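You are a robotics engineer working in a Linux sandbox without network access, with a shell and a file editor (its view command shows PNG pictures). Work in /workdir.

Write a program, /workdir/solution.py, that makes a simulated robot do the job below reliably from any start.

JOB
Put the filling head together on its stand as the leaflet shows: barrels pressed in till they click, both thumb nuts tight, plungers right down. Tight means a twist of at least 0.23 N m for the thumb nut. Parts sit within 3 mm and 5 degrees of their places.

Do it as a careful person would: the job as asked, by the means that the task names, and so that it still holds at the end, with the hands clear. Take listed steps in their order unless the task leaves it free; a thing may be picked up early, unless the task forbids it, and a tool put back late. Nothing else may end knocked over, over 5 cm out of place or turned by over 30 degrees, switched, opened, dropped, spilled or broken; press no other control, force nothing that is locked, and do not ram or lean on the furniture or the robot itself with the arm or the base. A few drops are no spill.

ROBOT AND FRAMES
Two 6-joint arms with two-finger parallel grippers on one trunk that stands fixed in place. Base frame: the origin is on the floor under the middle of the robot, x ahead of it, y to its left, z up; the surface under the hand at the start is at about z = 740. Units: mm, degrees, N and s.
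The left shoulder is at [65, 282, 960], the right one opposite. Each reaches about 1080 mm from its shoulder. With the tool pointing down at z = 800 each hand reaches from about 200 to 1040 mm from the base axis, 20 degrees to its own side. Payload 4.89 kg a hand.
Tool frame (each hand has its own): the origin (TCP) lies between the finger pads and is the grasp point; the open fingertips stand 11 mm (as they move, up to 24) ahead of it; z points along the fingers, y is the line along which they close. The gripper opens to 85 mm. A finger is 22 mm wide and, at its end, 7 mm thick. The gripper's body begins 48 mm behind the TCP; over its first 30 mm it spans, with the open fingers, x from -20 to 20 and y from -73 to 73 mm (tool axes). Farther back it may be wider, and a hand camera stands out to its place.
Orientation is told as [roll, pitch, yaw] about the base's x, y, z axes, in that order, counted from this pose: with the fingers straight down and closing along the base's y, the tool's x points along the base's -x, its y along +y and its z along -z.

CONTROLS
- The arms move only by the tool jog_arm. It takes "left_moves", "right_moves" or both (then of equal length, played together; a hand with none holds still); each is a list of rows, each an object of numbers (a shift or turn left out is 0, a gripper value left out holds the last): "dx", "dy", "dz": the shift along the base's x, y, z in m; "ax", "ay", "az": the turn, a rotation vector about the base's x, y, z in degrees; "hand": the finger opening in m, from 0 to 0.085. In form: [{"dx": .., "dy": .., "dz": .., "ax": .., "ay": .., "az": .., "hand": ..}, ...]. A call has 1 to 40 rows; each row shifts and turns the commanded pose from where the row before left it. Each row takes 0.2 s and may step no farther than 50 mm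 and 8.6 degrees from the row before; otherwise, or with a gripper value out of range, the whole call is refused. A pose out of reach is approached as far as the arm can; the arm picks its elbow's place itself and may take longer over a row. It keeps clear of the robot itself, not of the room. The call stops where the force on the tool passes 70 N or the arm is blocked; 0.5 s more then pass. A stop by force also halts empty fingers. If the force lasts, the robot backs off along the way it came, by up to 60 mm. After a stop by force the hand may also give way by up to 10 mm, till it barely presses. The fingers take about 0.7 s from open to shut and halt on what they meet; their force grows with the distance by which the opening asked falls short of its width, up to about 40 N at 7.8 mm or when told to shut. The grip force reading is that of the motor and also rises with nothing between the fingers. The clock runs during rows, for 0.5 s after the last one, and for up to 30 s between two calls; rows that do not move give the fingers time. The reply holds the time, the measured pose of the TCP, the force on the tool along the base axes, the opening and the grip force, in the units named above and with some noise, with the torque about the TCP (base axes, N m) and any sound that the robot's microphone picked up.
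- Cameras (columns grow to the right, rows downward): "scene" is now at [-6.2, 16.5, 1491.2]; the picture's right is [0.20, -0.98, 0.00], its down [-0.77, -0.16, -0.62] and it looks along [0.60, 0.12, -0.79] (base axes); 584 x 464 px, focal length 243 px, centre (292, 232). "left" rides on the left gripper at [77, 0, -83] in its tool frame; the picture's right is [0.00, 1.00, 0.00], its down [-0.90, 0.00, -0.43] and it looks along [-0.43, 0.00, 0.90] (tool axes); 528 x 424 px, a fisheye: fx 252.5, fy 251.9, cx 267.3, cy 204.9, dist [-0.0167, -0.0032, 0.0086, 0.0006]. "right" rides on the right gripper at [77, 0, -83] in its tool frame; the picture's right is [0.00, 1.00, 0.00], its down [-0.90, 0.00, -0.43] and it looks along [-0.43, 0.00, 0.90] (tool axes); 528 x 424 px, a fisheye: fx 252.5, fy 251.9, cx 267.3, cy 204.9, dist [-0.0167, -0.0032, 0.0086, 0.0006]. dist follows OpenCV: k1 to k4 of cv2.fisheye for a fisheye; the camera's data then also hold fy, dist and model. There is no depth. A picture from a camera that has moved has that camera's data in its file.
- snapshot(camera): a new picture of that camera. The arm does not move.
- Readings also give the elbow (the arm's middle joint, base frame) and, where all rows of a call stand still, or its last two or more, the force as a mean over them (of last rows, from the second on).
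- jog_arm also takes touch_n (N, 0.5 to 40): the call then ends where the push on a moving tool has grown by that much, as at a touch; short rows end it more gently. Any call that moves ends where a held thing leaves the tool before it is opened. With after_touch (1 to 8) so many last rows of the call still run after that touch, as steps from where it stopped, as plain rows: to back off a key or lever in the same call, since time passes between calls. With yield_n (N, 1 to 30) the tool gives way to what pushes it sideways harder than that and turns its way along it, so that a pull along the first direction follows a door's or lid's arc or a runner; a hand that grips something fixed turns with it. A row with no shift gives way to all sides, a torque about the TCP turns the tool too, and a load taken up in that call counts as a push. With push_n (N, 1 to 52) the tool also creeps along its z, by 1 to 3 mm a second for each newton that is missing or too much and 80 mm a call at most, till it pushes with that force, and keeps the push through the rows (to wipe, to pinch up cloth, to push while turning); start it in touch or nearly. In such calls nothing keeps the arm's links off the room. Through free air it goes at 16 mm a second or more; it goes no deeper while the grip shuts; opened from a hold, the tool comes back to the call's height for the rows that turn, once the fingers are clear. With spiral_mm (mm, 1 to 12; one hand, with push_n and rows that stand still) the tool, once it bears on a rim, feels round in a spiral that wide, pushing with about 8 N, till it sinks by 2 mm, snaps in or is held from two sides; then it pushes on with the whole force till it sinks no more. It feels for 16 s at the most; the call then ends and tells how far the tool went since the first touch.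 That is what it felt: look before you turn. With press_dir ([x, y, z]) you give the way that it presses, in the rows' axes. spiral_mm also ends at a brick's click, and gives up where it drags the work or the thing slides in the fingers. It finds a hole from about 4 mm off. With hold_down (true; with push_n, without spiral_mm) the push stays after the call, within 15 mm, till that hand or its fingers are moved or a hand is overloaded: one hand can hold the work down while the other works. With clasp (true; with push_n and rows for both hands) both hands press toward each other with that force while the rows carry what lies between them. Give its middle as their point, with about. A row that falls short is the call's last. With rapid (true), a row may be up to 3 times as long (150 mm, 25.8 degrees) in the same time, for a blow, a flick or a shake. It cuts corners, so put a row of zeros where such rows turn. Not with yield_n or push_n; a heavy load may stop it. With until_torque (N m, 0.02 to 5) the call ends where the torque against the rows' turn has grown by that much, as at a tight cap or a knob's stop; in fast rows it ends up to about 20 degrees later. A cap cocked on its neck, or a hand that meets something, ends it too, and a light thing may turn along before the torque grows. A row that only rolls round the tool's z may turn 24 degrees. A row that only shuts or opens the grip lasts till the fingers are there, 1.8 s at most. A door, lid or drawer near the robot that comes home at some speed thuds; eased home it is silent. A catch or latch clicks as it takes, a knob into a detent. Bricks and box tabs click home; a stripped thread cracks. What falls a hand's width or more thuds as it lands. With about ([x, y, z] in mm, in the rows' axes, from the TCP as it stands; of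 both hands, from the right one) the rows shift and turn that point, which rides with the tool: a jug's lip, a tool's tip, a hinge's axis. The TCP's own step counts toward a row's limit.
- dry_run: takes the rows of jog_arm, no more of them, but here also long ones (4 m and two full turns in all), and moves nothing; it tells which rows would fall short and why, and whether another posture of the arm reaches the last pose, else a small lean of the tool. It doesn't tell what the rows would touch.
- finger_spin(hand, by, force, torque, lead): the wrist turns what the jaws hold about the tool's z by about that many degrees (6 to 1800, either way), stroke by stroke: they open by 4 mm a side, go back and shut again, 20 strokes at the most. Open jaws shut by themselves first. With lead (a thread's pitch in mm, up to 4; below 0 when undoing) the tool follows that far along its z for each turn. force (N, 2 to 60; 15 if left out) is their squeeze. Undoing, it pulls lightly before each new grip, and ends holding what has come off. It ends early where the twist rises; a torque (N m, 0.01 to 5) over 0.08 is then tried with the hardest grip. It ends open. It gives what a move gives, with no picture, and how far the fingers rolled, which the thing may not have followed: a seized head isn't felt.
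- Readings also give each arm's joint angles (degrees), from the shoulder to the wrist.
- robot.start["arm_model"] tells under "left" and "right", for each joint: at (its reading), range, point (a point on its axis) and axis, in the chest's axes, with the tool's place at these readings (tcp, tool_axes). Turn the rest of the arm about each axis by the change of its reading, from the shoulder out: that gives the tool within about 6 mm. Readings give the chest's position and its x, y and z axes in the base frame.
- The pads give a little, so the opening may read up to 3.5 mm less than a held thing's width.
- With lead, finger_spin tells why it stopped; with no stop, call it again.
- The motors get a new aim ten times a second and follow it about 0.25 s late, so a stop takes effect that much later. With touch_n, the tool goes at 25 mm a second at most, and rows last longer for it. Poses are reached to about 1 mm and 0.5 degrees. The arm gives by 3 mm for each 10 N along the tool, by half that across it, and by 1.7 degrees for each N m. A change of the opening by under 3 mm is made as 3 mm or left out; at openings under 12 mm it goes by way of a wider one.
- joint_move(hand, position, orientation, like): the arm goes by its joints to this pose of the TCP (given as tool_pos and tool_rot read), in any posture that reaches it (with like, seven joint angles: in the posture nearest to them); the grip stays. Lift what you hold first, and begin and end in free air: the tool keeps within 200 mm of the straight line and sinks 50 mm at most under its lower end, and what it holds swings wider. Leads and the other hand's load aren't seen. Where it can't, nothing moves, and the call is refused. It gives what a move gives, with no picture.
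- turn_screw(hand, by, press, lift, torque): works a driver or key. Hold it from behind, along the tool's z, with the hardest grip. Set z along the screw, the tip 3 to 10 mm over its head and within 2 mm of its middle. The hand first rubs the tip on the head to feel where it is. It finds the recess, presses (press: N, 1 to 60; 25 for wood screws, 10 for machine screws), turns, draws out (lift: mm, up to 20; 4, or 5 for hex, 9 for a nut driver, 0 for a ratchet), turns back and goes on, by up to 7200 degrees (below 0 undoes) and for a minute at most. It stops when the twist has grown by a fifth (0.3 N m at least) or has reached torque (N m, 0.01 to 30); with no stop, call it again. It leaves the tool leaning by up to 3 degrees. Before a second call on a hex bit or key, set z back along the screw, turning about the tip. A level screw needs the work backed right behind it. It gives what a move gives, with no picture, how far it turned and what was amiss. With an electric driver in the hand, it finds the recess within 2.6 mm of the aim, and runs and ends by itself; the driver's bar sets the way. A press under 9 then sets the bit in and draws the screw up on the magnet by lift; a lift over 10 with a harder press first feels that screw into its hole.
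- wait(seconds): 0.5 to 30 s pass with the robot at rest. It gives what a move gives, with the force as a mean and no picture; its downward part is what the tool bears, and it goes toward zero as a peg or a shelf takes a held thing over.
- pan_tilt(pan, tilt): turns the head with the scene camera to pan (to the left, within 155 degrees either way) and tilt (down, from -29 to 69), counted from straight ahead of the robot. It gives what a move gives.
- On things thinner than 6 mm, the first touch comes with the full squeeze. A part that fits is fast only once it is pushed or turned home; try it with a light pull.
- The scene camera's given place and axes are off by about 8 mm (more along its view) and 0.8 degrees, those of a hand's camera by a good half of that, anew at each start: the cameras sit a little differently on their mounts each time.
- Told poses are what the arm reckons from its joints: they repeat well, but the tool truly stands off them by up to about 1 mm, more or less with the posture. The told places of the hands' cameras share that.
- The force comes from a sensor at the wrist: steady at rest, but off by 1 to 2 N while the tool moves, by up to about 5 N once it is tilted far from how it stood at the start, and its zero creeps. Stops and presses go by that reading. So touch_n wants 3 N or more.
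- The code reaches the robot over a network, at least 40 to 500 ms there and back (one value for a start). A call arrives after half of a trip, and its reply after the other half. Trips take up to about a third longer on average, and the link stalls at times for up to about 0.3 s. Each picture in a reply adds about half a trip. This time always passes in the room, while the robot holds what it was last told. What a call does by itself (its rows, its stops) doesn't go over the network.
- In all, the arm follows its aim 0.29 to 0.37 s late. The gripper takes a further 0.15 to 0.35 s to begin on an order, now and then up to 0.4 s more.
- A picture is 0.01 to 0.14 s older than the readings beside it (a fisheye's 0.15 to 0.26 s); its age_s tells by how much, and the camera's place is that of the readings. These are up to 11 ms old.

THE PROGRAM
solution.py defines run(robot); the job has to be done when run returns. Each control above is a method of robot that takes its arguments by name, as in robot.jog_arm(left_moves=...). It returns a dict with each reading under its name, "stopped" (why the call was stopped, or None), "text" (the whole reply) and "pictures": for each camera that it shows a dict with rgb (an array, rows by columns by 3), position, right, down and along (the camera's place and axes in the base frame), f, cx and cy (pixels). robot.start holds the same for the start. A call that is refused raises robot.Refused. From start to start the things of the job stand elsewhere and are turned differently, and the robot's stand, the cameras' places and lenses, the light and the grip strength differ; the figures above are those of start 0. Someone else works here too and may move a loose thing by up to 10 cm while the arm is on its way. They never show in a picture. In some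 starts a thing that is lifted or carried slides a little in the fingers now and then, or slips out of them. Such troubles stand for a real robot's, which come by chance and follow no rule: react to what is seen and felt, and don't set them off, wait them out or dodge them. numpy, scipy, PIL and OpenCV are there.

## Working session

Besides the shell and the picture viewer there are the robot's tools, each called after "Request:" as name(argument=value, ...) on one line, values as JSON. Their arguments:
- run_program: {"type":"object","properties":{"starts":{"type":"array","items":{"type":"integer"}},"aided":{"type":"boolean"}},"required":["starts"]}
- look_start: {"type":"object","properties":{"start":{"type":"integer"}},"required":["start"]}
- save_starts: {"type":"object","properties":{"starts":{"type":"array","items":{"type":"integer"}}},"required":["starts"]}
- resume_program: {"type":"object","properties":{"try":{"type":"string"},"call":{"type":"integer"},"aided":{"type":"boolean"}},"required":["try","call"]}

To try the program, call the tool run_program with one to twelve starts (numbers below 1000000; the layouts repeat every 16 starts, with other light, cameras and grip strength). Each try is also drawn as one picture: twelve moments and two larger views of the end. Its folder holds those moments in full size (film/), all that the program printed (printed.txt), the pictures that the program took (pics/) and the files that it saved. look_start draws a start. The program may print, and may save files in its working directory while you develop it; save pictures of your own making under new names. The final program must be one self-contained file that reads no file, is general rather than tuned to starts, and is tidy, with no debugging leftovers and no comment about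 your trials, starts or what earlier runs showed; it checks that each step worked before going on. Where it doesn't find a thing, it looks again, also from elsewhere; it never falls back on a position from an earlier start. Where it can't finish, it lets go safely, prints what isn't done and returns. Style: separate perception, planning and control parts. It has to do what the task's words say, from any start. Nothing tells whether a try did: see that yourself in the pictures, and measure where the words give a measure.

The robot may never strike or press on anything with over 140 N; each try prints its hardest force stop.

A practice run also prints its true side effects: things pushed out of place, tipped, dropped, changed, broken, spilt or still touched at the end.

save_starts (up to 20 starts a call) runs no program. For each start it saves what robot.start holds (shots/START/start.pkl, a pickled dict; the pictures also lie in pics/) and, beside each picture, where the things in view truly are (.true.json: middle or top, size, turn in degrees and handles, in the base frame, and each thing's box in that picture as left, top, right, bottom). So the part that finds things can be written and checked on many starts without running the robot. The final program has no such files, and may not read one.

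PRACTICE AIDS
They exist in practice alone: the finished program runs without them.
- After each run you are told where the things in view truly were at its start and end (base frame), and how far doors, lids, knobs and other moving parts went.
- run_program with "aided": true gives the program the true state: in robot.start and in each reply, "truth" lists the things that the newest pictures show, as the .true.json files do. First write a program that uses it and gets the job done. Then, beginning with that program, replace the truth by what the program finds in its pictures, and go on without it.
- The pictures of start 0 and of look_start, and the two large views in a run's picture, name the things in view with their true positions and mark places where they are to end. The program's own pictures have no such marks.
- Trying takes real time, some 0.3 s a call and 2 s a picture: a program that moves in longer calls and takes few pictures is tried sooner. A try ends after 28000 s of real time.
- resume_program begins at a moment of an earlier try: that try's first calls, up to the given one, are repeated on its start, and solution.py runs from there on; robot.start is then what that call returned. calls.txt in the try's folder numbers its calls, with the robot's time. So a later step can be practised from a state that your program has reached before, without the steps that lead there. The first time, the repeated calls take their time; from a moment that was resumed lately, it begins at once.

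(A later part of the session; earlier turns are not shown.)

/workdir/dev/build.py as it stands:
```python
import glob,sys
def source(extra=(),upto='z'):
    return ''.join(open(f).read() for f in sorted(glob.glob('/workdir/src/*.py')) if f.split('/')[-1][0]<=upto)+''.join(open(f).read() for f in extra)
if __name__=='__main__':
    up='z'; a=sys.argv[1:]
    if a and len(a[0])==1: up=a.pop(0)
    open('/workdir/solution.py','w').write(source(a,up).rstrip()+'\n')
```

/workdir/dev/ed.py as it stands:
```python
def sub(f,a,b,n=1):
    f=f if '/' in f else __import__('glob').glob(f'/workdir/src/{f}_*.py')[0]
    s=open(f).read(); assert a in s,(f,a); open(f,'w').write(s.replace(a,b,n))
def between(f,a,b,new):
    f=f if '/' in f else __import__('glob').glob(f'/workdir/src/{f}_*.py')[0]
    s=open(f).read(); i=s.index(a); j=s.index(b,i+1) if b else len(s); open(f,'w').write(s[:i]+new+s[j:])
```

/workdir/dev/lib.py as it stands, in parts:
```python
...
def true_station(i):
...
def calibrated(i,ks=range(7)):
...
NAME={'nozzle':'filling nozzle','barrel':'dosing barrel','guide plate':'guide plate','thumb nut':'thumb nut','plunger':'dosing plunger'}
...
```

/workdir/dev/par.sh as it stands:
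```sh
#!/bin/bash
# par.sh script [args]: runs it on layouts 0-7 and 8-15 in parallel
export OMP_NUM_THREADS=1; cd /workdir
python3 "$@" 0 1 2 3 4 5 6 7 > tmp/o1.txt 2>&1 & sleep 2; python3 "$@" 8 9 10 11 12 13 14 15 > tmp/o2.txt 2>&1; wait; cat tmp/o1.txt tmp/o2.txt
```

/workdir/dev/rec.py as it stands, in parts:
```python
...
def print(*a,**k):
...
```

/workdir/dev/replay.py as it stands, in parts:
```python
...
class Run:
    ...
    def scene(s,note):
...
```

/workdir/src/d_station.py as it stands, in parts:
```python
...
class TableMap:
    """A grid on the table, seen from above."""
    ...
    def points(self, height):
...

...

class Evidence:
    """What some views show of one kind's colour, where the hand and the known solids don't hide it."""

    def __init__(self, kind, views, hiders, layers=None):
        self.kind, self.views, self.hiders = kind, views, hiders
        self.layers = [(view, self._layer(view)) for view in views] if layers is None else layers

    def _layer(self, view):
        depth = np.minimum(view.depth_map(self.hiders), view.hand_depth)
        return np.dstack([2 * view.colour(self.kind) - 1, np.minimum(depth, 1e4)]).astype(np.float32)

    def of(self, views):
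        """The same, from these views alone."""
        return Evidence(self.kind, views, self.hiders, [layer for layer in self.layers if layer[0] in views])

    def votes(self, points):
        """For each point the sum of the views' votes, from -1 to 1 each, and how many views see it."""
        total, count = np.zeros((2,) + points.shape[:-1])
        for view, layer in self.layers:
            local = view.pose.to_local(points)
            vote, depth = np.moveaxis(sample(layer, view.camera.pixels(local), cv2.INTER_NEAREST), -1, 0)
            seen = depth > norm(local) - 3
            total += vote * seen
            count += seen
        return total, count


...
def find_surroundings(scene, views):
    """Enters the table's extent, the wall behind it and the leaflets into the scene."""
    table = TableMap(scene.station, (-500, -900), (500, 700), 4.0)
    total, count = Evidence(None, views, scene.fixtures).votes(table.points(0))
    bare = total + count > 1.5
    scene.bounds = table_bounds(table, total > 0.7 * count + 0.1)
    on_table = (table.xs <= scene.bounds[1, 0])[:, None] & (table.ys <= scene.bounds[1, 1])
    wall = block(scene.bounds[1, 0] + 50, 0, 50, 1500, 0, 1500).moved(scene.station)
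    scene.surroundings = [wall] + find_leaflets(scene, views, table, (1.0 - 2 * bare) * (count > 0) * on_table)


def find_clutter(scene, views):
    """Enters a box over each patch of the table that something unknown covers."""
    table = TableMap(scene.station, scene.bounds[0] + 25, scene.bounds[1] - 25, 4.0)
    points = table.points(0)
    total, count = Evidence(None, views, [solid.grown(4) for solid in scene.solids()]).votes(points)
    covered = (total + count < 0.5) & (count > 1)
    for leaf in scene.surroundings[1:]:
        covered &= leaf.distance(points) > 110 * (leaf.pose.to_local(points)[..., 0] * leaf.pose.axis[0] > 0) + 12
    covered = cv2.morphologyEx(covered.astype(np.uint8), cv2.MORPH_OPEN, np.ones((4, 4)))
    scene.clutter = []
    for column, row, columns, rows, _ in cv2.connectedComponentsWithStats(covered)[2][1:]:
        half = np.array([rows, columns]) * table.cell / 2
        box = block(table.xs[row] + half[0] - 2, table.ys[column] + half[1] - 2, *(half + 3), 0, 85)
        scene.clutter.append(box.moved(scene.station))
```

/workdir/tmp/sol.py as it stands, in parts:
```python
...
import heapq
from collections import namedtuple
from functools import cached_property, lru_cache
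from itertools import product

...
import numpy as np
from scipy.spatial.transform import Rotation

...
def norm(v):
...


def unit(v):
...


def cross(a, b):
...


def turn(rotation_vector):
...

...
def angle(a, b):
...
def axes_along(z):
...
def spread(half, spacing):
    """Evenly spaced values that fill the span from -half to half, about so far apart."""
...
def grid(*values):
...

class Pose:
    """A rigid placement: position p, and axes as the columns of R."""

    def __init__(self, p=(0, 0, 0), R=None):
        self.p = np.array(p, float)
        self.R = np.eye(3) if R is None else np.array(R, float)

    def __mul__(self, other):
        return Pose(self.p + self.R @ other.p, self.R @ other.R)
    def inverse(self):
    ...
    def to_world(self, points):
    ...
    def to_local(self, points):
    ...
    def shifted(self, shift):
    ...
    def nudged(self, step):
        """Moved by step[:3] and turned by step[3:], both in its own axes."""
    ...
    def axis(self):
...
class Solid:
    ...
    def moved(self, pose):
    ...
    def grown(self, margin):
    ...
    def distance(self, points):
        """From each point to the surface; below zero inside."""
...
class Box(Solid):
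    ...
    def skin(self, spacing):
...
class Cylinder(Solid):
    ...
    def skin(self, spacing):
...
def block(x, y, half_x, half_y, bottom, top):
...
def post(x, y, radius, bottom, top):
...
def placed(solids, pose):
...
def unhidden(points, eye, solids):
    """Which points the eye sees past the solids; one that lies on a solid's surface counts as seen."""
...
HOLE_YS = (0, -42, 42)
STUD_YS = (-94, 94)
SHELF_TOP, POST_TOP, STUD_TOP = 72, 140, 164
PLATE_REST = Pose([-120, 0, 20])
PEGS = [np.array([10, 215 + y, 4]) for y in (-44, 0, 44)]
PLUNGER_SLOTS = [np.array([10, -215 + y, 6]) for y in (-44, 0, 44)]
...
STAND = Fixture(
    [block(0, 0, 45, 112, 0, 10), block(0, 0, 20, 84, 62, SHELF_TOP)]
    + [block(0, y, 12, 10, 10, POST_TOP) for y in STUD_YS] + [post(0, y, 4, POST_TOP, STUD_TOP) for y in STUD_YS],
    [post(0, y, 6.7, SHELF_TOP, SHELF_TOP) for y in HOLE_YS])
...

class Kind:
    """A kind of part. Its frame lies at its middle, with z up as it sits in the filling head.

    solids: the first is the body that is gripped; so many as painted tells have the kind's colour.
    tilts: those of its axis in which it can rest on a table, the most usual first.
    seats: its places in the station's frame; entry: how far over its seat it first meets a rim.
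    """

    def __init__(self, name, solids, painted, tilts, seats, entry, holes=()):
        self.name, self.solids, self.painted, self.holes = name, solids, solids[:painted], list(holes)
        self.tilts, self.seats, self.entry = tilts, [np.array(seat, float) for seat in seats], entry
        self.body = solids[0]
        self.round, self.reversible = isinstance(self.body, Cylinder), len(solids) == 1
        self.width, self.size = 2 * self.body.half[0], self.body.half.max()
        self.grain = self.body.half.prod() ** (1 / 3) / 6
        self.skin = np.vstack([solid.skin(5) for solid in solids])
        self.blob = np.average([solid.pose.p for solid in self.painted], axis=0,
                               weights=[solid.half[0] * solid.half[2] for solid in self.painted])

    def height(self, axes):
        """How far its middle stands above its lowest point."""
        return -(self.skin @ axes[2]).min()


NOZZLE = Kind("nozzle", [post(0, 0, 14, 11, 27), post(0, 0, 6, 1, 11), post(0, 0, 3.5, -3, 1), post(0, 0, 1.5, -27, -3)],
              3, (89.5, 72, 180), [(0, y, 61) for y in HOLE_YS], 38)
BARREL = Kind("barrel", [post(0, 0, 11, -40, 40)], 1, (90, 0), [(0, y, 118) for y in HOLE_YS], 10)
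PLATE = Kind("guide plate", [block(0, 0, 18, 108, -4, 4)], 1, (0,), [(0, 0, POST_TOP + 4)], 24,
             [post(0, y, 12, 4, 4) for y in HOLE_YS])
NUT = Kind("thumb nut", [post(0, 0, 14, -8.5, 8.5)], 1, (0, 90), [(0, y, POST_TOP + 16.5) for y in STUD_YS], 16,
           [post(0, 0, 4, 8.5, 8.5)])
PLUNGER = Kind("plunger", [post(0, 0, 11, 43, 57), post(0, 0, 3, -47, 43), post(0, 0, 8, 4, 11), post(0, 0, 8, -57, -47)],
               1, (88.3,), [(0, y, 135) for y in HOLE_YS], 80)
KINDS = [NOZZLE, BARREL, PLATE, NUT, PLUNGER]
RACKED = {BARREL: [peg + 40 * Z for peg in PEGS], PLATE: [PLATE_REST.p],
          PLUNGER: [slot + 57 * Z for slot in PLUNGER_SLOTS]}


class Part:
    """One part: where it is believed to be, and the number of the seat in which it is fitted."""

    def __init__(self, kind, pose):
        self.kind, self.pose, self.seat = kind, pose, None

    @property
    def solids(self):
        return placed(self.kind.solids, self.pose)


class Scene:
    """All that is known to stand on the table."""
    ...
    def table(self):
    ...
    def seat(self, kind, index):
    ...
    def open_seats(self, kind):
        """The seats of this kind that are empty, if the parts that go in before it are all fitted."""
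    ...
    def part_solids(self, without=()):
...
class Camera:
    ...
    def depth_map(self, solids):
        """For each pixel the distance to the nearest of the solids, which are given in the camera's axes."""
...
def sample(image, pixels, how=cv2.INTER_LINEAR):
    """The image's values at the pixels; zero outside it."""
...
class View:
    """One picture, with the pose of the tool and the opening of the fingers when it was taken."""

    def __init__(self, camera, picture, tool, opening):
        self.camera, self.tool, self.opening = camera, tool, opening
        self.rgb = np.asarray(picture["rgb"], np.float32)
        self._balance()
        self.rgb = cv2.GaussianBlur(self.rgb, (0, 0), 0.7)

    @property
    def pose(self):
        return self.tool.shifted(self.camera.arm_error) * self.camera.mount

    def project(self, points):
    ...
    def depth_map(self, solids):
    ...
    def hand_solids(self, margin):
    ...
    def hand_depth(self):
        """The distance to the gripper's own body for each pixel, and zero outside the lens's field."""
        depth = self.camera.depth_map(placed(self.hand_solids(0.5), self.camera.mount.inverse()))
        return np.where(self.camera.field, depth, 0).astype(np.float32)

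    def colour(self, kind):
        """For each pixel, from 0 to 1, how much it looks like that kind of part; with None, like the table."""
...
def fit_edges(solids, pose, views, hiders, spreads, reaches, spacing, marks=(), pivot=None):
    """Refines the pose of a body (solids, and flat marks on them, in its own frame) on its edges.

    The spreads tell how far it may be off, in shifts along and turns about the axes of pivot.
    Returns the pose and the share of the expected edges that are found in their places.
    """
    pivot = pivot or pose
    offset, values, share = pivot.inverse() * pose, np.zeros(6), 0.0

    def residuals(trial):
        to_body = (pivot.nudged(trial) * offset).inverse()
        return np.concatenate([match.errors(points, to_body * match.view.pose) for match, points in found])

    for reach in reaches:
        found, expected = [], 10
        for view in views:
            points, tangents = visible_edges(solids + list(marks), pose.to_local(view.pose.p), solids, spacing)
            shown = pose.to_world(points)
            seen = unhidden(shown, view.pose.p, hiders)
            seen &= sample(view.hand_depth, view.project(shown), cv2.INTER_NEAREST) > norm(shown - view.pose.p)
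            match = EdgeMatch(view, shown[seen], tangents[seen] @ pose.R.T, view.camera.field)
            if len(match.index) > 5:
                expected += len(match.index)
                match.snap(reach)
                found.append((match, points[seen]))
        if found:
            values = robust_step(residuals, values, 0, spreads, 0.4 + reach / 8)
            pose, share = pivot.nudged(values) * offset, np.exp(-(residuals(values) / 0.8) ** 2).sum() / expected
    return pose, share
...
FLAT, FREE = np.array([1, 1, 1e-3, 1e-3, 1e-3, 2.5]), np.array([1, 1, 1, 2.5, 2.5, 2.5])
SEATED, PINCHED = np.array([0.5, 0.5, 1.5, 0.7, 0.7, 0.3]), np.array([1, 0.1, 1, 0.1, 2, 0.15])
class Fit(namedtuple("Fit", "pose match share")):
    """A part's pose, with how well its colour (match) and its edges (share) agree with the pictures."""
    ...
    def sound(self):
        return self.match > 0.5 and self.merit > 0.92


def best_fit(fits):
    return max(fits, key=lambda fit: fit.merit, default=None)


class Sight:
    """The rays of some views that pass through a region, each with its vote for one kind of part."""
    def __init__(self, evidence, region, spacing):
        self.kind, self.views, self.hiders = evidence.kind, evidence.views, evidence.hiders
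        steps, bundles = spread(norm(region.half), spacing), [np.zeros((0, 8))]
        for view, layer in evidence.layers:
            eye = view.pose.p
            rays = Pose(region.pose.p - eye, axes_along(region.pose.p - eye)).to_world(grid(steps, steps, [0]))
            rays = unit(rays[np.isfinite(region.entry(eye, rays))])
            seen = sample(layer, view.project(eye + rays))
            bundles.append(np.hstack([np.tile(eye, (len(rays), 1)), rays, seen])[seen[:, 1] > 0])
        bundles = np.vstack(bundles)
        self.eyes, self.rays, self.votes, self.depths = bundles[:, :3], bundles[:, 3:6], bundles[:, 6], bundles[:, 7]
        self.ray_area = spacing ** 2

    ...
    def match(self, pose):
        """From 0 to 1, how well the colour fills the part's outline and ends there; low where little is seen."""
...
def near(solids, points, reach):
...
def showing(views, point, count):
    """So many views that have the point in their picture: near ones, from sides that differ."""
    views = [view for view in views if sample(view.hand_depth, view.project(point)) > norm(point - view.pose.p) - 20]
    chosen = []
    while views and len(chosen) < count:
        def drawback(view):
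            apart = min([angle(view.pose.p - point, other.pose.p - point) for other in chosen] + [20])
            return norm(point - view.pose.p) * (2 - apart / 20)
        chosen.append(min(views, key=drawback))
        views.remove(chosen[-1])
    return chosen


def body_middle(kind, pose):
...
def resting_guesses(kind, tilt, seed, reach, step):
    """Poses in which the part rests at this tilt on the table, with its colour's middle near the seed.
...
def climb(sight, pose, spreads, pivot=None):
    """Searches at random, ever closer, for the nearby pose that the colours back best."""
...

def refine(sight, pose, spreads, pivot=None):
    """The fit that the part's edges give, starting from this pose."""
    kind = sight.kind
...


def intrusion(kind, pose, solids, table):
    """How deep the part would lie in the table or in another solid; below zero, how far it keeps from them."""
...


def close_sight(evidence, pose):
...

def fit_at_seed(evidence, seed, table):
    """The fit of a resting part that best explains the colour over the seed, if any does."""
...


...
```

View /workdir/tmp/a.png

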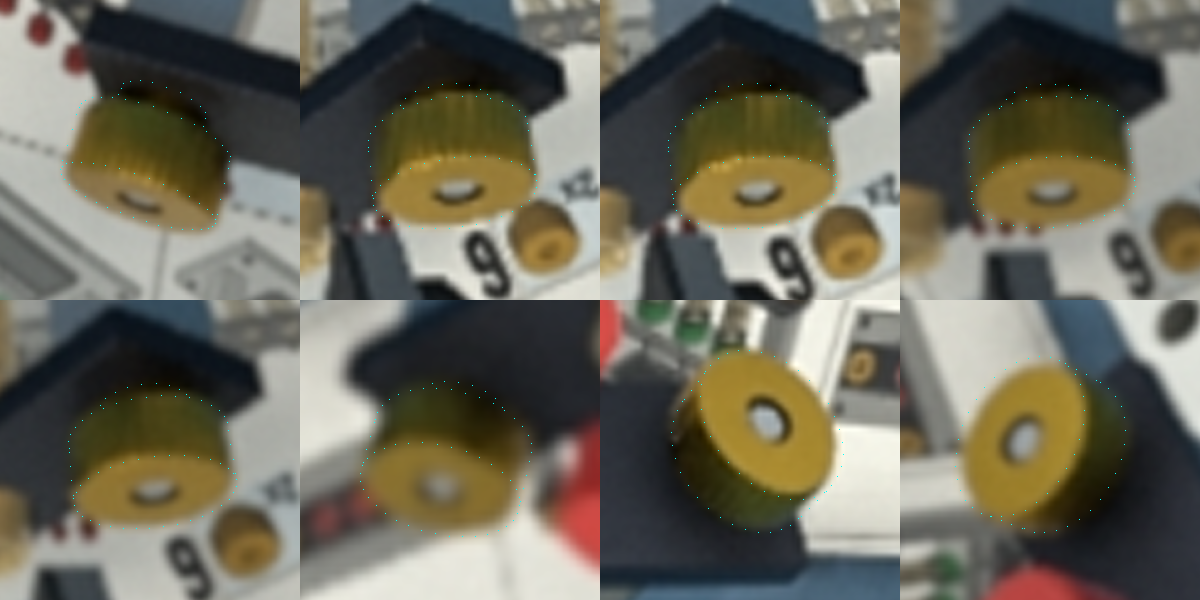

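```bash
cd /workdir; cp -r src tmp/src_011; cat > tmp/e1.py <<'EOF'
from ed import *
# models
between('b','class Kind:','class Part:','''class Kind:
    """A kind of part. Its frame lies at its middle, with z up as it sits in the filling head.

    solids: the first is the body that is gripped; so many as painted tells have the kind's colour.
    tilts: those of its axis in which it rests on a table; layings: those in which it may be let go there.
    seats: its places in the station's frame; entry: how far over its seat it first meets a rim.
    """

    def __init__(self, name, solids, painted, tilts, layings, seats, entry, holes=()):
        self.name, self.solids, self.painted, self.holes = name, solids, solids[:painted], list(holes)
        self.tilts, self.layings = tilts, layings
        self.seats, self.entry = [np.array(seat, float) for seat in seats], entry
        self.body = solids[0]
        self.round, self.reversible = isinstance(self.body, Cylinder), len(solids) == 1
        self.width, self.size = 2 * self.body.half[0], self.body.half.max()
        self.grain = self.body.half.prod() ** (1 / 3) / 6
        self.skin = np.vstack([solid.skin(5) for solid in solids])
        self.blob = np.average([solid.pose.p for solid in self.painted], axis=0,
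                               weights=[solid.half[0] * solid.half[2] for solid in self.painted])

    def height(self, axes):
        """How far its middle stands above its lowest point."""
        return -(self.skin @ axes[2]).min()


NOZZLE = Kind("nozzle", [post(0, 0, 14, 11, 27), post(0, 0, 6, 1, 11), post(0, 0, 3.5, -3, 1), post(0, 0, 1.5, -27, -3)],
              painted=3, tilts=(89.5, 72, 180), layings=(89.5, 55), seats=[(0, y, 61) for y in HOLE_YS], entry=38)
BARREL = Kind("barrel", [post(0, 0, 11, -40, 40)],
              painted=1, tilts=(90, 0), layings=(90, 0), seats=[(0, y, 118) for y in HOLE_YS], entry=10)
PLATE = Kind("guide plate", [block(0, 0, 18, 108, -4, 4)],
             painted=1, tilts=(0,), layings=(0, 20, -20, 40, -40), seats=[(0, 0, POST_TOP + 4)], entry=24,
             holes=[post(0, y, 12, 4, 4) for y in HOLE_YS])
NUT = Kind("thumb nut", [post(0, 0, 14, -3, 8.5), post(0, 0, 8.5, -8.5, -3)],
           painted=2, tilts=(0, 180, 90), layings=(0, 90), seats=[(0, y, POST_TOP + 16.5) for y in STUD_YS], entry=16,
           holes=[post(0, 0, 4, z, z) for z in (-8.5, 8.5)])
PLUNGER = Kind("plunger", [post(0, 0, 11, 43, 57), post(0, 0, 3, -47, 43), post(0, 0, 8, 4, 11), post(0, 0, 8, -57, -47)],
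               painted=1, tilts=(88.3,), layings=(88.3, 60), seats=[(0, y, 135) for y in HOLE_YS], entry=80)
KINDS = [NOZZLE, BARREL, PLATE, NUT, PLUNGER]
RACKED = {BARREL: [peg + 40 * Z for peg in PEGS], PLATE: [PLATE_REST.p],
          PLUNGER: [slot + 57 * Z for slot in PLUNGER_SLOTS]}


''')
# view
sub('c','''    """One picture, with the pose of the tool and the opening of the fingers when it was taken."""

    def __init__(self, camera, picture, tool, opening):
        self.camera, self.tool, self.opening = camera, tool, opening
''','''    """One picture, with the tool's pose, the fingers' opening and the other arm's solids when it was taken."""

    def __init__(self, camera, picture, tool, opening, other_arm=()):
        self.camera, self.tool, self.opening, self.other_arm = camera, tool, opening, other_arm
''')
sub('c','''        """The distance to the gripper's own body for each pixel, and zero outside the lens's field."""
        depth = self.camera.depth_map(placed(self.hand_solids(0.5), self.camera.mount.inverse()))
        return np.where(self.camera.field, depth, 0).astype(np.float32)
''','''        """The distance to the robot's own body for each pixel, and zero outside the lens's field."""
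        depth = self.camera.depth_map(placed(self.hand_solids(0.5), self.camera.mount.inverse()))
        return np.where(self.camera.field, np.minimum(depth, self.depth_map(self.other_arm)), 0).astype(np.float32)

    def sees(self, points, slack=0):
        return sample(self.hand_depth, self.project(points), cv2.INTER_NEAREST) > norm(points - self.pose.p) - slack
''')
sub('c','''            seen = unhidden(shown, view.pose.p, hiders)
            seen &= sample(view.hand_depth, view.project(shown), cv2.INTER_NEAREST) > norm(shown - view.pose.p)
''','''            seen = unhidden(shown, view.pose.p, hiders) & view.sees(shown)
''')
# evidence
between('d','class Evidence:','    def votes(','''class Evidence:
    """What some views show of one kind's colour (None: the table's), where nothing known hides or explains it."""

    def __init__(self, kind, views, scene, without=(), margin=0):
        self.kind, self.hiders = kind, [solid.grown(margin) for solid in scene.solids(without)]
        twins = [solid.moved(part.pose).grown(1.5) for part in scene.parts
                 if part.kind is kind and part not in without for solid in kind.painted]
        self.layers = {view: self._layer(view, twins) for view in views}

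    def _layer(self, view, twins):
        depth = np.minimum(np.minimum(view.depth_map(self.hiders), view.hand_depth), 1e4)
        return np.dstack([2 * view.colour(self.kind) - 1, depth * np.isinf(view.depth_map(twins))]).astype(np.float32)

    def of(self, views):
        """The same, from these views alone."""
        part = copy(self)
        part.layers = {view: self.layers[view] for view in views}
        return part

''')
sub('d','for view, layer in self.layers:','for view, layer in self.layers.items():')
sub('d','Evidence(None, views, scene.fixtures)','Evidence(None, views, scene)')
sub('d','Evidence(None, views, [solid.grown(4) for solid in scene.solids()])','Evidence(None, views, scene, margin=4)')
sub('a','from collections import namedtuple\n','from collections import namedtuple\nfrom copy import copy\n')
sub('a','from scipy.spatial.transform','from scipy.ndimage import gaussian_filter, map_coordinates\nfrom scipy.spatial.transform')
open('/workdir/src/d_station.py','a').write('''def stand_shift(view, scene, without=()):
    """By how much the stand, with the parts fitted to it, appears shifted in this view: the arm's error there."""
    fitted = [part for part in scene.parts if part.seat is not None]
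    solids = STAND.solids + [solid for part in fitted for solid in placed(part.solids, scene.station.inverse())]
    pose, _ = fit_edges(solids, scene.station, [view], scene.part_solids(fitted + list(without)),
                        [0.25] * 3 + [1e-3] * 3, (2, 1.5), 4, STAND.holes)
    return pose.p - scene.station.p


''')
# parts
sub('e','''        return self.match > 0.5 and self.merit > 0.92
''','''        return self.match > 0.5 and self.merit > 0.92

    @property
    def certain(self):
        return self.sound and self.merit > 1.25
''')
sub('e','evidence.kind, evidence.views, evidence.hiders','evidence.kind, list(evidence.layers), evidence.hiders')
sub('e','for view, layer in evidence.layers:','for view, layer in evidence.layers.items():')
sub('e','''    views = [view for view in views if sample(view.hand_depth, view.project(point)) > norm(point - view.pose.p) - 20]
    chosen = []
''','''    views, chosen = [view for view in views if view.sees(point, 20)], []
''')
between('e','def refine(','def intrusion(','''def clearest_rod(views, poses):
    """Of these poses of a plunger, the one in which the flanks of its rod, collar and piston show best."""
    heights = np.arange(-55, 42, 4)
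    radii = np.max([solid.half[0] * (np.abs(heights - solid.pose.p[2]) < solid.half[2]) for solid in PLUNGER.solids], axis=0)
    axes = np.array([pose.axis for pose in poses])[:, None]
    middles, scores = np.array([pose.p for pose in poses])[:, None] + heights[:, None] * axes, 0
    for view in views:
        aside = unit(np.cross(axes, middles - view.pose.p))
        inner, outer = ([sample(view.rgb, view.project(middles + side * (radii[:, None] + step) * aside)) for side in (-1, 1)]
                        for step in (-1.5, 1.5))
        contrast = norm(np.subtract(inner, outer)).min(axis=0) * view.sees(middles)
        scores += np.sqrt(np.minimum(contrast, 40)).sum(axis=1)
    return poses[scores.argmax()]


def aim_rod(sight, pose, table):
    """A plunger's pose with its knob where it is, and its rod turned to where the pictures show it."""
    knob = pose.to_world(PLUNGER.blob)
    for spacing, reach in ((3, 180), (0.8, 4)):
        axes = [axis for axis in directions(pose.axis, reach, spacing) if knob[2] - 105 * axis[2] > table]
        pose = clearest_rod(sight.views, [Pose(knob - PLUNGER.blob[2] * axis, axes_along(axis)) for axis in axes] + [pose])
    return pose


def refine(sight, pose, spreads, pivot=None):
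    """The fit that the part's edges give, starting from this pose."""
    kind = sight.kind
    pose, share = fit_edges(kind.solids, pose, sight.views, near(sight.hiders, pose.p, 150), spreads, (3, 2, 1.5),
                            2.5 if kind.round else 5, kind.holes, pivot or body_middle(kind, pose))
    return Fit(pose, sight.match(pose), share)


''')
between('e','def fit_at_seed(',None,'''def fit_resting(sight, pose, spreads, table):
    """Refines the pose of a loose part, and doubts it the more, the deeper it would lie in other things."""
    if sight.kind is PLUNGER:
        pose, spreads = aim_rod(sight, pose, table), FREE
    fit = refine(sight, pose, 2 * spreads)
    doubt = 0.02 * (spreads is FREE) + 0.05 * max(0, intrusion(sight.kind, fit.pose, sight.hiders, table) - 0.7)
    return fit._replace(share=fit.share - doubt)


def fit_on_table(evidence, seed):
    """The fits of a part that rests on the table and explains the colour over the seed."""
    kind = evidence.kind
    coarse = Sight(evidence, post(*seed[:2], 2 * kind.size, seed[2], seed[2] + 30), 2 * kind.grain)
    most = 0
    for tilt in kind.tilts:
        long = kind.size > 20 and not (kind.round and tilt == 0)
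        guesses = resting_guesses(kind, tilt, seed, (kind.size if long else 9, 9), 3 * kind.grain)
        scores = coarse.scores(guesses) * coarse.ray_area
        if scores.max() < 0.6 * most + 30:
            continue
        pose, most = guesses[scores.argmax()], max(most, scores.max())
        sight = close_sight(evidence, pose)
        if not long:
            middle = np.mean([guesses[i].to_world(kind.blob) for i in np.argsort(-scores)[:len(scores) // 9]], axis=0)
            guesses = resting_guesses(kind, tilt, np.r_[middle[:2], seed[2]], (3.6, 3.6), 2.4)
            pose = guesses[sight.scores(guesses).argmax()]
        pose = climb(sight, pose, (3 if long else 2) * FLAT)
        yield fit_resting(sight, pose, FLAT, seed[2])
        if near(evidence.hiders, pose.to_world(kind.skin), 2.5):
            yield fit_resting(sight, climb(sight, pose, 1.8 * FREE), FREE, seed[2])


def search_area(scene, around, cell):
    """The map of the table, or of its part round a point."""
    low, high = np.maximum(scene.bounds[0], [-500, -640]), np.minimum(scene.bounds[1], [500, 640])
    if around is not None:
        middle = np.clip(scene.station.to_local(around)[:2], low, high)
        low, high = np.maximum(low, middle - 220), np.minimum(high, middle + 220)
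    return TableMap(scene.station, low, high, cell)


def table_seeds(evidence, table):
    """Points on the table, best first, over which the views agree on the colour."""
    total, count = evidence.votes(table.points(12 if evidence.kind.round else 6))
    backing = cv2.GaussianBlur(total / (count + 0.25), (0, 0), 1.5)
    for _ in range(12):
        index = np.unravel_index(backing.argmax(), backing.shape)
        if backing[index] > 0.2:
            cv2.circle(backing, (int(index[1]), int(index[0])), 7 if evidence.kind.round else 20, -1, -1)
            yield table.place(index)


class Hull:
    """The space over a map of the table in cells, each with how well the views agree on the colour there."""

    def __init__(self, evidence, table, shunned):
        self.kind, self.cell, self.corner = evidence.kind, table.cell, Pose(table.place((0, 0)), table.frame.R)
        shape = table.shape + (int(220 / self.cell),)
        self.points = self.corner.to_world(grid(*map(np.arange, shape)) * self.cell)
        total, count = np.zeros((2, len(self.points)))
        for view in evidence.layers:
            hopeful = np.flatnonzero(total > 0.5 * count - 2.9)
            votes, seen = evidence.of([view]).votes(self.points[hopeful])
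            total[hopeful] += votes
            count[hopeful] += seen
        self.backing = (total / (count + 1)).reshape(shape)
        self.promise = gaussian_filter(self.backing, 4 / self.cell).ravel() * (count > 1.5)
        self.drop(shunned, 12)

    def drop(self, solids, margin):
        """Takes no more seeds from within or near these solids."""
        for solid in solids:
            cells = np.flatnonzero(self.promise > 0)
            self.promise[cells[solid.distance(self.points[cells]) < margin]] = 0

    def seeds(self):
        for _ in range(8):
            if self.promise.max() > 0.15:
                seed = self.points[self.promise.argmax()]
                self.drop([Box(Pose(seed), [0, 0, 0])], 12 + self.kind.size / 3)
                yield seed

    def guesses(self, seed):
        """Poses of the part, turned any way, that pass through the seed and fill the hull best."""
        kind = self.kind
        core = np.vstack([solid.pose.to_world(grid(*[spread(half, 10) for half in solid.half])) for solid in kind.painted])
        axes = Rotation.random(12000 if kind is PLATE else 600, random_state=3).as_matrix()
        steps = np.outer(spread(kind.size - 10, 10), np.eye(3)[kind.body.half.argmax()]) if kind.size > 20 else [0 * Z]
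        places, scores = [seed - axes @ (kind.blob + step) for step in steps], []
        for place in places:
            cells = self.corner.to_local(place[:, None] + core @ axes.transpose(0, 2, 1)) / self.cell
            scores.append(map_coordinates(self.backing, np.moveaxis(cells, 2, 0), order=0, cval=-1).sum(axis=1))
        best = np.unravel_index(np.argsort(-np.ravel(scores))[:100 if kind.size > 20 else 300], np.shape(scores))
        return [Pose(places[step][turned], axes[turned]) for step, turned in zip(*best)]


def fit_anyhow(evidence, guesses, table):
    """The fits of a part that may lean or lie on other things, from guesses of its pose."""
    kind = evidence.kind
    coarse = Sight(evidence, kind.body.moved(guesses[0]).grown(30), 2 * kind.grain)
    starts = []
    for index in np.argsort(-coarse.scores(guesses)):
        if len(starts) < 3 and all(abs(guesses[index].axis @ start.axis) < 0.85 for start in starts):
            starts.append(guesses[index])
    for start in starts + ([] if kind.reversible or kind is PLUNGER else [turned_over(kind, starts[0])]):
        turns = [3, 12, 3] if kind is PLATE else [5, 5, 0] if kind is BARREL else [14, 14, 0]
        pose = climb(coarse, start, np.r_[4, 4, 4, turns])
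        sight = close_sight(evidence, pose)
        yield fit_resting(sight, climb(sight, pose, np.r_[1.5, 1.5, 1.5, np.divide(turns, 2)]), FREE, table)


def turned_over(kind, pose):
    return pose * Pose(2 * kind.blob, turn(180 * X))


def overlap(kind, pose, other):
    return np.mean(kind.body.moved(other).distance(pose.to_world(kind.body.grown(-3).skin(4))) < 0) > 0.1


def fit_upright(evidence, pose, rise):
    """The fit of a part that stands in a rack or a seat: at this pose, or so much higher at the most."""
    body = evidence.kind.body.moved(pose.shifted(rise / 2 * Z))
    sight = Sight(evidence, type(body)(body.pose, body.half + [14, 14, 14 + rise / 2]), evidence.kind.grain)
    guesses = [pose] + [pose.shifted(height * Z) for height in np.arange(2, rise + 0.1, 2)]
    return best_fit(refine(sight, guesses[index], SEATED) for index in {0, sight.scores(guesses).argmax()})


def find_parts(kind, scene, views, wanted, around=None):
    """Up to so many parts of the kind that the scene doesn't hold yet, the most certain first."""
    evidence, fits = Evidence(kind, views, scene), []

    def chosen():
        distinct = []
        for fit in sorted(fits, key=lambda fit: -fit.merit):
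            if fit.sound and not any(overlap(kind, fit.pose, other.pose) for other in distinct):
                distinct.append(fit)
        return distinct[:wanted]

    def unexplained(point):
        certain = [fit for fit in chosen() if fit.certain]
        return len(certain) < wanted and all(kind.body.moved(fit.pose).distance(point) > 6 for fit in certain)

    places = [(scene.station * Pose(place), 0) for place in RACKED.get(kind, [])]
    for pose, rise in places + [(scene.seat(kind, index), kind.entry) for index in scene.open_seats(kind)]:
        if all(norm(part.pose.p - pose.p) > 10 for part in scene.parts if part.kind is kind):
            fit = fit_upright(evidence.of(showing(views, pose.p, 6)), pose, rise)
            fits += [fit] * int(fit.share > 0.35)
    for seed in table_seeds(evidence, search_area(scene, around, 3.0)):
        if unexplained(seed + 10 * Z) and kind is not PLATE:
            fits += fit_on_table(evidence.of(showing(views, seed, 6)), seed)
    if sum(fit.certain for fit in chosen()) < wanted:
        hull = Hull(evidence, search_area(scene, around, 5.0), scene.surroundings)
        hull.drop([kind.body.moved(fit.pose) for fit in chosen() if fit.certain], 8)
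        for seed in hull.seeds():
            if unexplained(seed):
                fits += fit_anyhow(evidence.of(showing(views, seed, 6)), hull.guesses(seed), scene.table)
    return [Part(kind, fit.pose) for fit in chosen()]


def fit_again(part, view, scene):
    """The fit of a resting part in a new, close view, near where it was."""
    sight = close_sight(Evidence(part.kind, [view], scene, [part]), part.pose)
    kept, slid = (refine(sight, pose, FLAT) for pose in (part.pose, climb(sight, part.pose, 2 * FLAT)))
    return slid if slid.merit > kept.merit + 0.03 else kept


def fit_held(part, tool, views, scene):
    """The fit of a part that may have slid between the fingers of the tool."""
    sight = close_sight(Evidence(part.kind, views, scene, [part]), part.pose)
    pivot = tool.nudged([0, 0, 12, 0, 0, 0])
    poses = [climb(sight, part.pose, 4 * PINCHED, pivot)]
    if part.kind is PLUNGER:
        slides = grid(np.arange(-4, 5, 2), [0], np.arange(-8, 13, 2), [0], np.arange(-20, 21), [0])
        offset = pivot.inverse() * part.pose
        poses.append(clearest_rod(views, [pivot.nudged(slide) * offset for slide in slides]))
    kept = refine(sight, part.pose, PINCHED / (4 - 1.5 * len(views)), pivot)
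    slid = best_fit(refine(sight, pose, 2 * PINCHED, pivot) for pose in poses)
    return slid if slid.merit > kept.merit + 0.05 else kept


''')
sub('a','class Pose:','''def directions(middle, reach, spacing):
    """Directions, about so many degrees apart, within that angle of the middle one."""
    depth = 1 - np.cos(np.radians(reach))
    count = int(2 * np.pi * depth / np.radians(spacing) ** 2)
    z, phase = 1 - depth * (np.arange(count) + 0.5) / count, np.arange(count) * np.pi * (3 - np.sqrt(5))
    return np.column_stack([np.sqrt(1 - z * z) * np.cos(phase), np.sqrt(1 - z * z) * np.sin(phase), z]) @ axes_along(middle).T


class Pose:''')
EOF
PYTHONPATH=dev python3 tmp/e1.py; cat > dev/t_parts.py <<'EOF'
from lib import *
mode=sys.argv[1]
if mode=='free': sol.table_seeds=lambda *a:[]
for i in map(int,sys.argv[2:]):
    s,cams,V0,V,T,st=calibrated(i,range(7)); V=V0+V
    sc=Scene(st); find_surroundings(sc,V); line=f'{i}:'
    for k in (PLATE,PLUNGER,NOZZLE,BARREL,NUT):
        t=time.time(); n=len(k.seats); ps=find_parts(k,sc,V,n); sc.parts+=ps[:n]
        def err(pose):
            tt=min([t for t in T if t['name']==NAME[k.name]],key=lambda t:norm(pose.p-t['centre'])); e=pose.p-st.p+true_station(i).p-tt['centre']
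            a=angle(pose.axis,Z); return e,(min(abs(a-tt['tilt']),abs(180-a-tt['tilt'])) if k in(BARREL,) else abs(a-tt['tilt']))
        E=[err(p.pose) for p in ps[:n]]
        line+=f" {k.name[:2]}{max([norm(e) for e,a in E],default=0):.1f}/{max([a for e,a in E],default=0):.0f}({time.time()-t:.0f}s)"+(' MISSING' if len(ps)<n else '')
    find_clutter(sc,V)
    print(line,flush=True)
    for p in sc.parts: p.kind=p.kind.name
    if mode!='free': pickle.dump(sc,open(f'tmp/scene{i}.pkl','wb'))
EOF
timeout 570 dev/par.sh dev/t_parts.py all
```

```text
0: gu0.3/1(2s) pl0.8/1(2s) no0.6/1(10s) ba0.7/1(4s) th0.5/0(5s)
1: gu0.3/1(2s) pl0.6/0(2s) no0.5/1(15s) ba2.4/1(7s) th0.8/0(6s)
2: gu1.0/1(2s) pl1.6/1(2s) no0.6/1(13s) ba1.0/1(5s) th1.3/0(6s)
3: gu0.6/2(2s) pl1.4/1(43s) no0.5/0(22s) ba1.1/1(13s) th1.7/0(6s)
numpy/_core/fromnumeric.py:3860: RuntimeWarning: Mean of empty slice.
  return _methods._mean(a, axis=axis, dtype=dtype,
numpy/_core/_methods.py:144: RuntimeWarning: invalid value encountered in scalar divide
  ret = ret.dtype.type(ret / rcount)
Traceback (most recent call last):
  File "/workdir/dev/t_parts.py", line 8, in <module>
    t=time.time(); n=len(k.seats); ps=find_parts(k,sc,V,n); sc.parts+=ps[:n]
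                                      ~~~~~~~~~~^^^^^^^^^^
  File "/workdir/tmp/sol.py", line 1102, in find_parts
    fits += fit_on_table(evidence.of(showing(views, seed, 6)), seed)
  File "/workdir/tmp/sol.py", line 977, in fit_on_table
    guesses = resting_guesses(kind, tilt, np.r_[middle[:2], seed[2]], (3.6, 3.6), 2.4)
                                                ~~~~~~^^^^
IndexError: invalid index to scalar variable.
8: gu0.8/1(2s) pl0.8/1(2s) no1.0/0(11s) ba1.6/0(4s) th1.0/0(5s)
9: gu0.8/1(2s) pl1.1/1(2s) no0.9/1(14s) ba1.7/3(5s) th1.1/0(6s)
10: gu0.5/2(2s) pl0.3/0(2s) no1.0/1(18s) ba0.5/0(4s) th0.5/0(5s)
11: gu0.5/1(2s) pl0.5/0(2s) no1.0/1(12s) ba1.1/0(4s) th0.8/0(7s)
12: gu1.1/1(2s) pl0.6/0(3s) no1.0/1(15s) ba1.6/0(5s) th0.5/0(6s)
13: gu0.7/1(2s) pl0.5/0(2s) no1.1/1(12s) ba1.0/1(4s) th0.9/0(5s)
14: gu0.2/1(2s) pl0.7/0(2s) no0.9/1(10s) ba0.7/0(4s) th0.8/0(5s)
15: gu0.5/2(2s) pl0.5/0(2s) no0.8/0(9s) ba0.7/0(3s) th0.9/0(4s)
```

```bash
cd /workdir && ls && ls src dev && wc -l src/* dev/*.py
```

```text
dev
pics
runs
shots
solution.py
src
start0
tmp
dev:
base0.py
build.py
collect.py
ed.py
exp_base.py
fitgeo.py
gr.py
lib.py
mont.py
ortho.py
par.sh
pk.py
rec.py
replay.py
t_cal.py
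t_coarse.py
t_parts.py
t_plan.py
tri.py
v_bad.py
v_crops.py
v_survey.py

src:
a_math.py
b_models.py
c_camera.py
d_station.py
e_parts.py
k_arm.py
l_space.py
m_grips.py
n_hand.py
o_job.py
   249 src/a_math.py
   167 src/b_models.py
   204 src/c_camera.py
   184 src/d_station.py
   328 src/e_parts.py
    92 src/k_arm.py
   157 src/l_space.py
   271 src/m_grips.py
   127 src/n_hand.py
   378 src/o_job.py
    27 dev/base0.py
     7 dev/build.py
    27 dev/collect.py
     6 dev/ed.py
    58 dev/exp_base.py
   108 dev/fitgeo.py
    12 dev/gr.py
    55 dev/lib.py
    15 dev/mont.py
    25 dev/ortho.py
     6 dev/pk.py
    65 dev/rec.py
    32 dev/replay.py
     7 dev/t_cal.py
     6 dev/t_coarse.py
    17 dev/t_parts.py
    20 dev/t_plan.py
    77 dev/tri.py
    11 dev/v_bad.py
    12 dev/v_crops.py
     4 dev/v_survey.py
  2754 total
```

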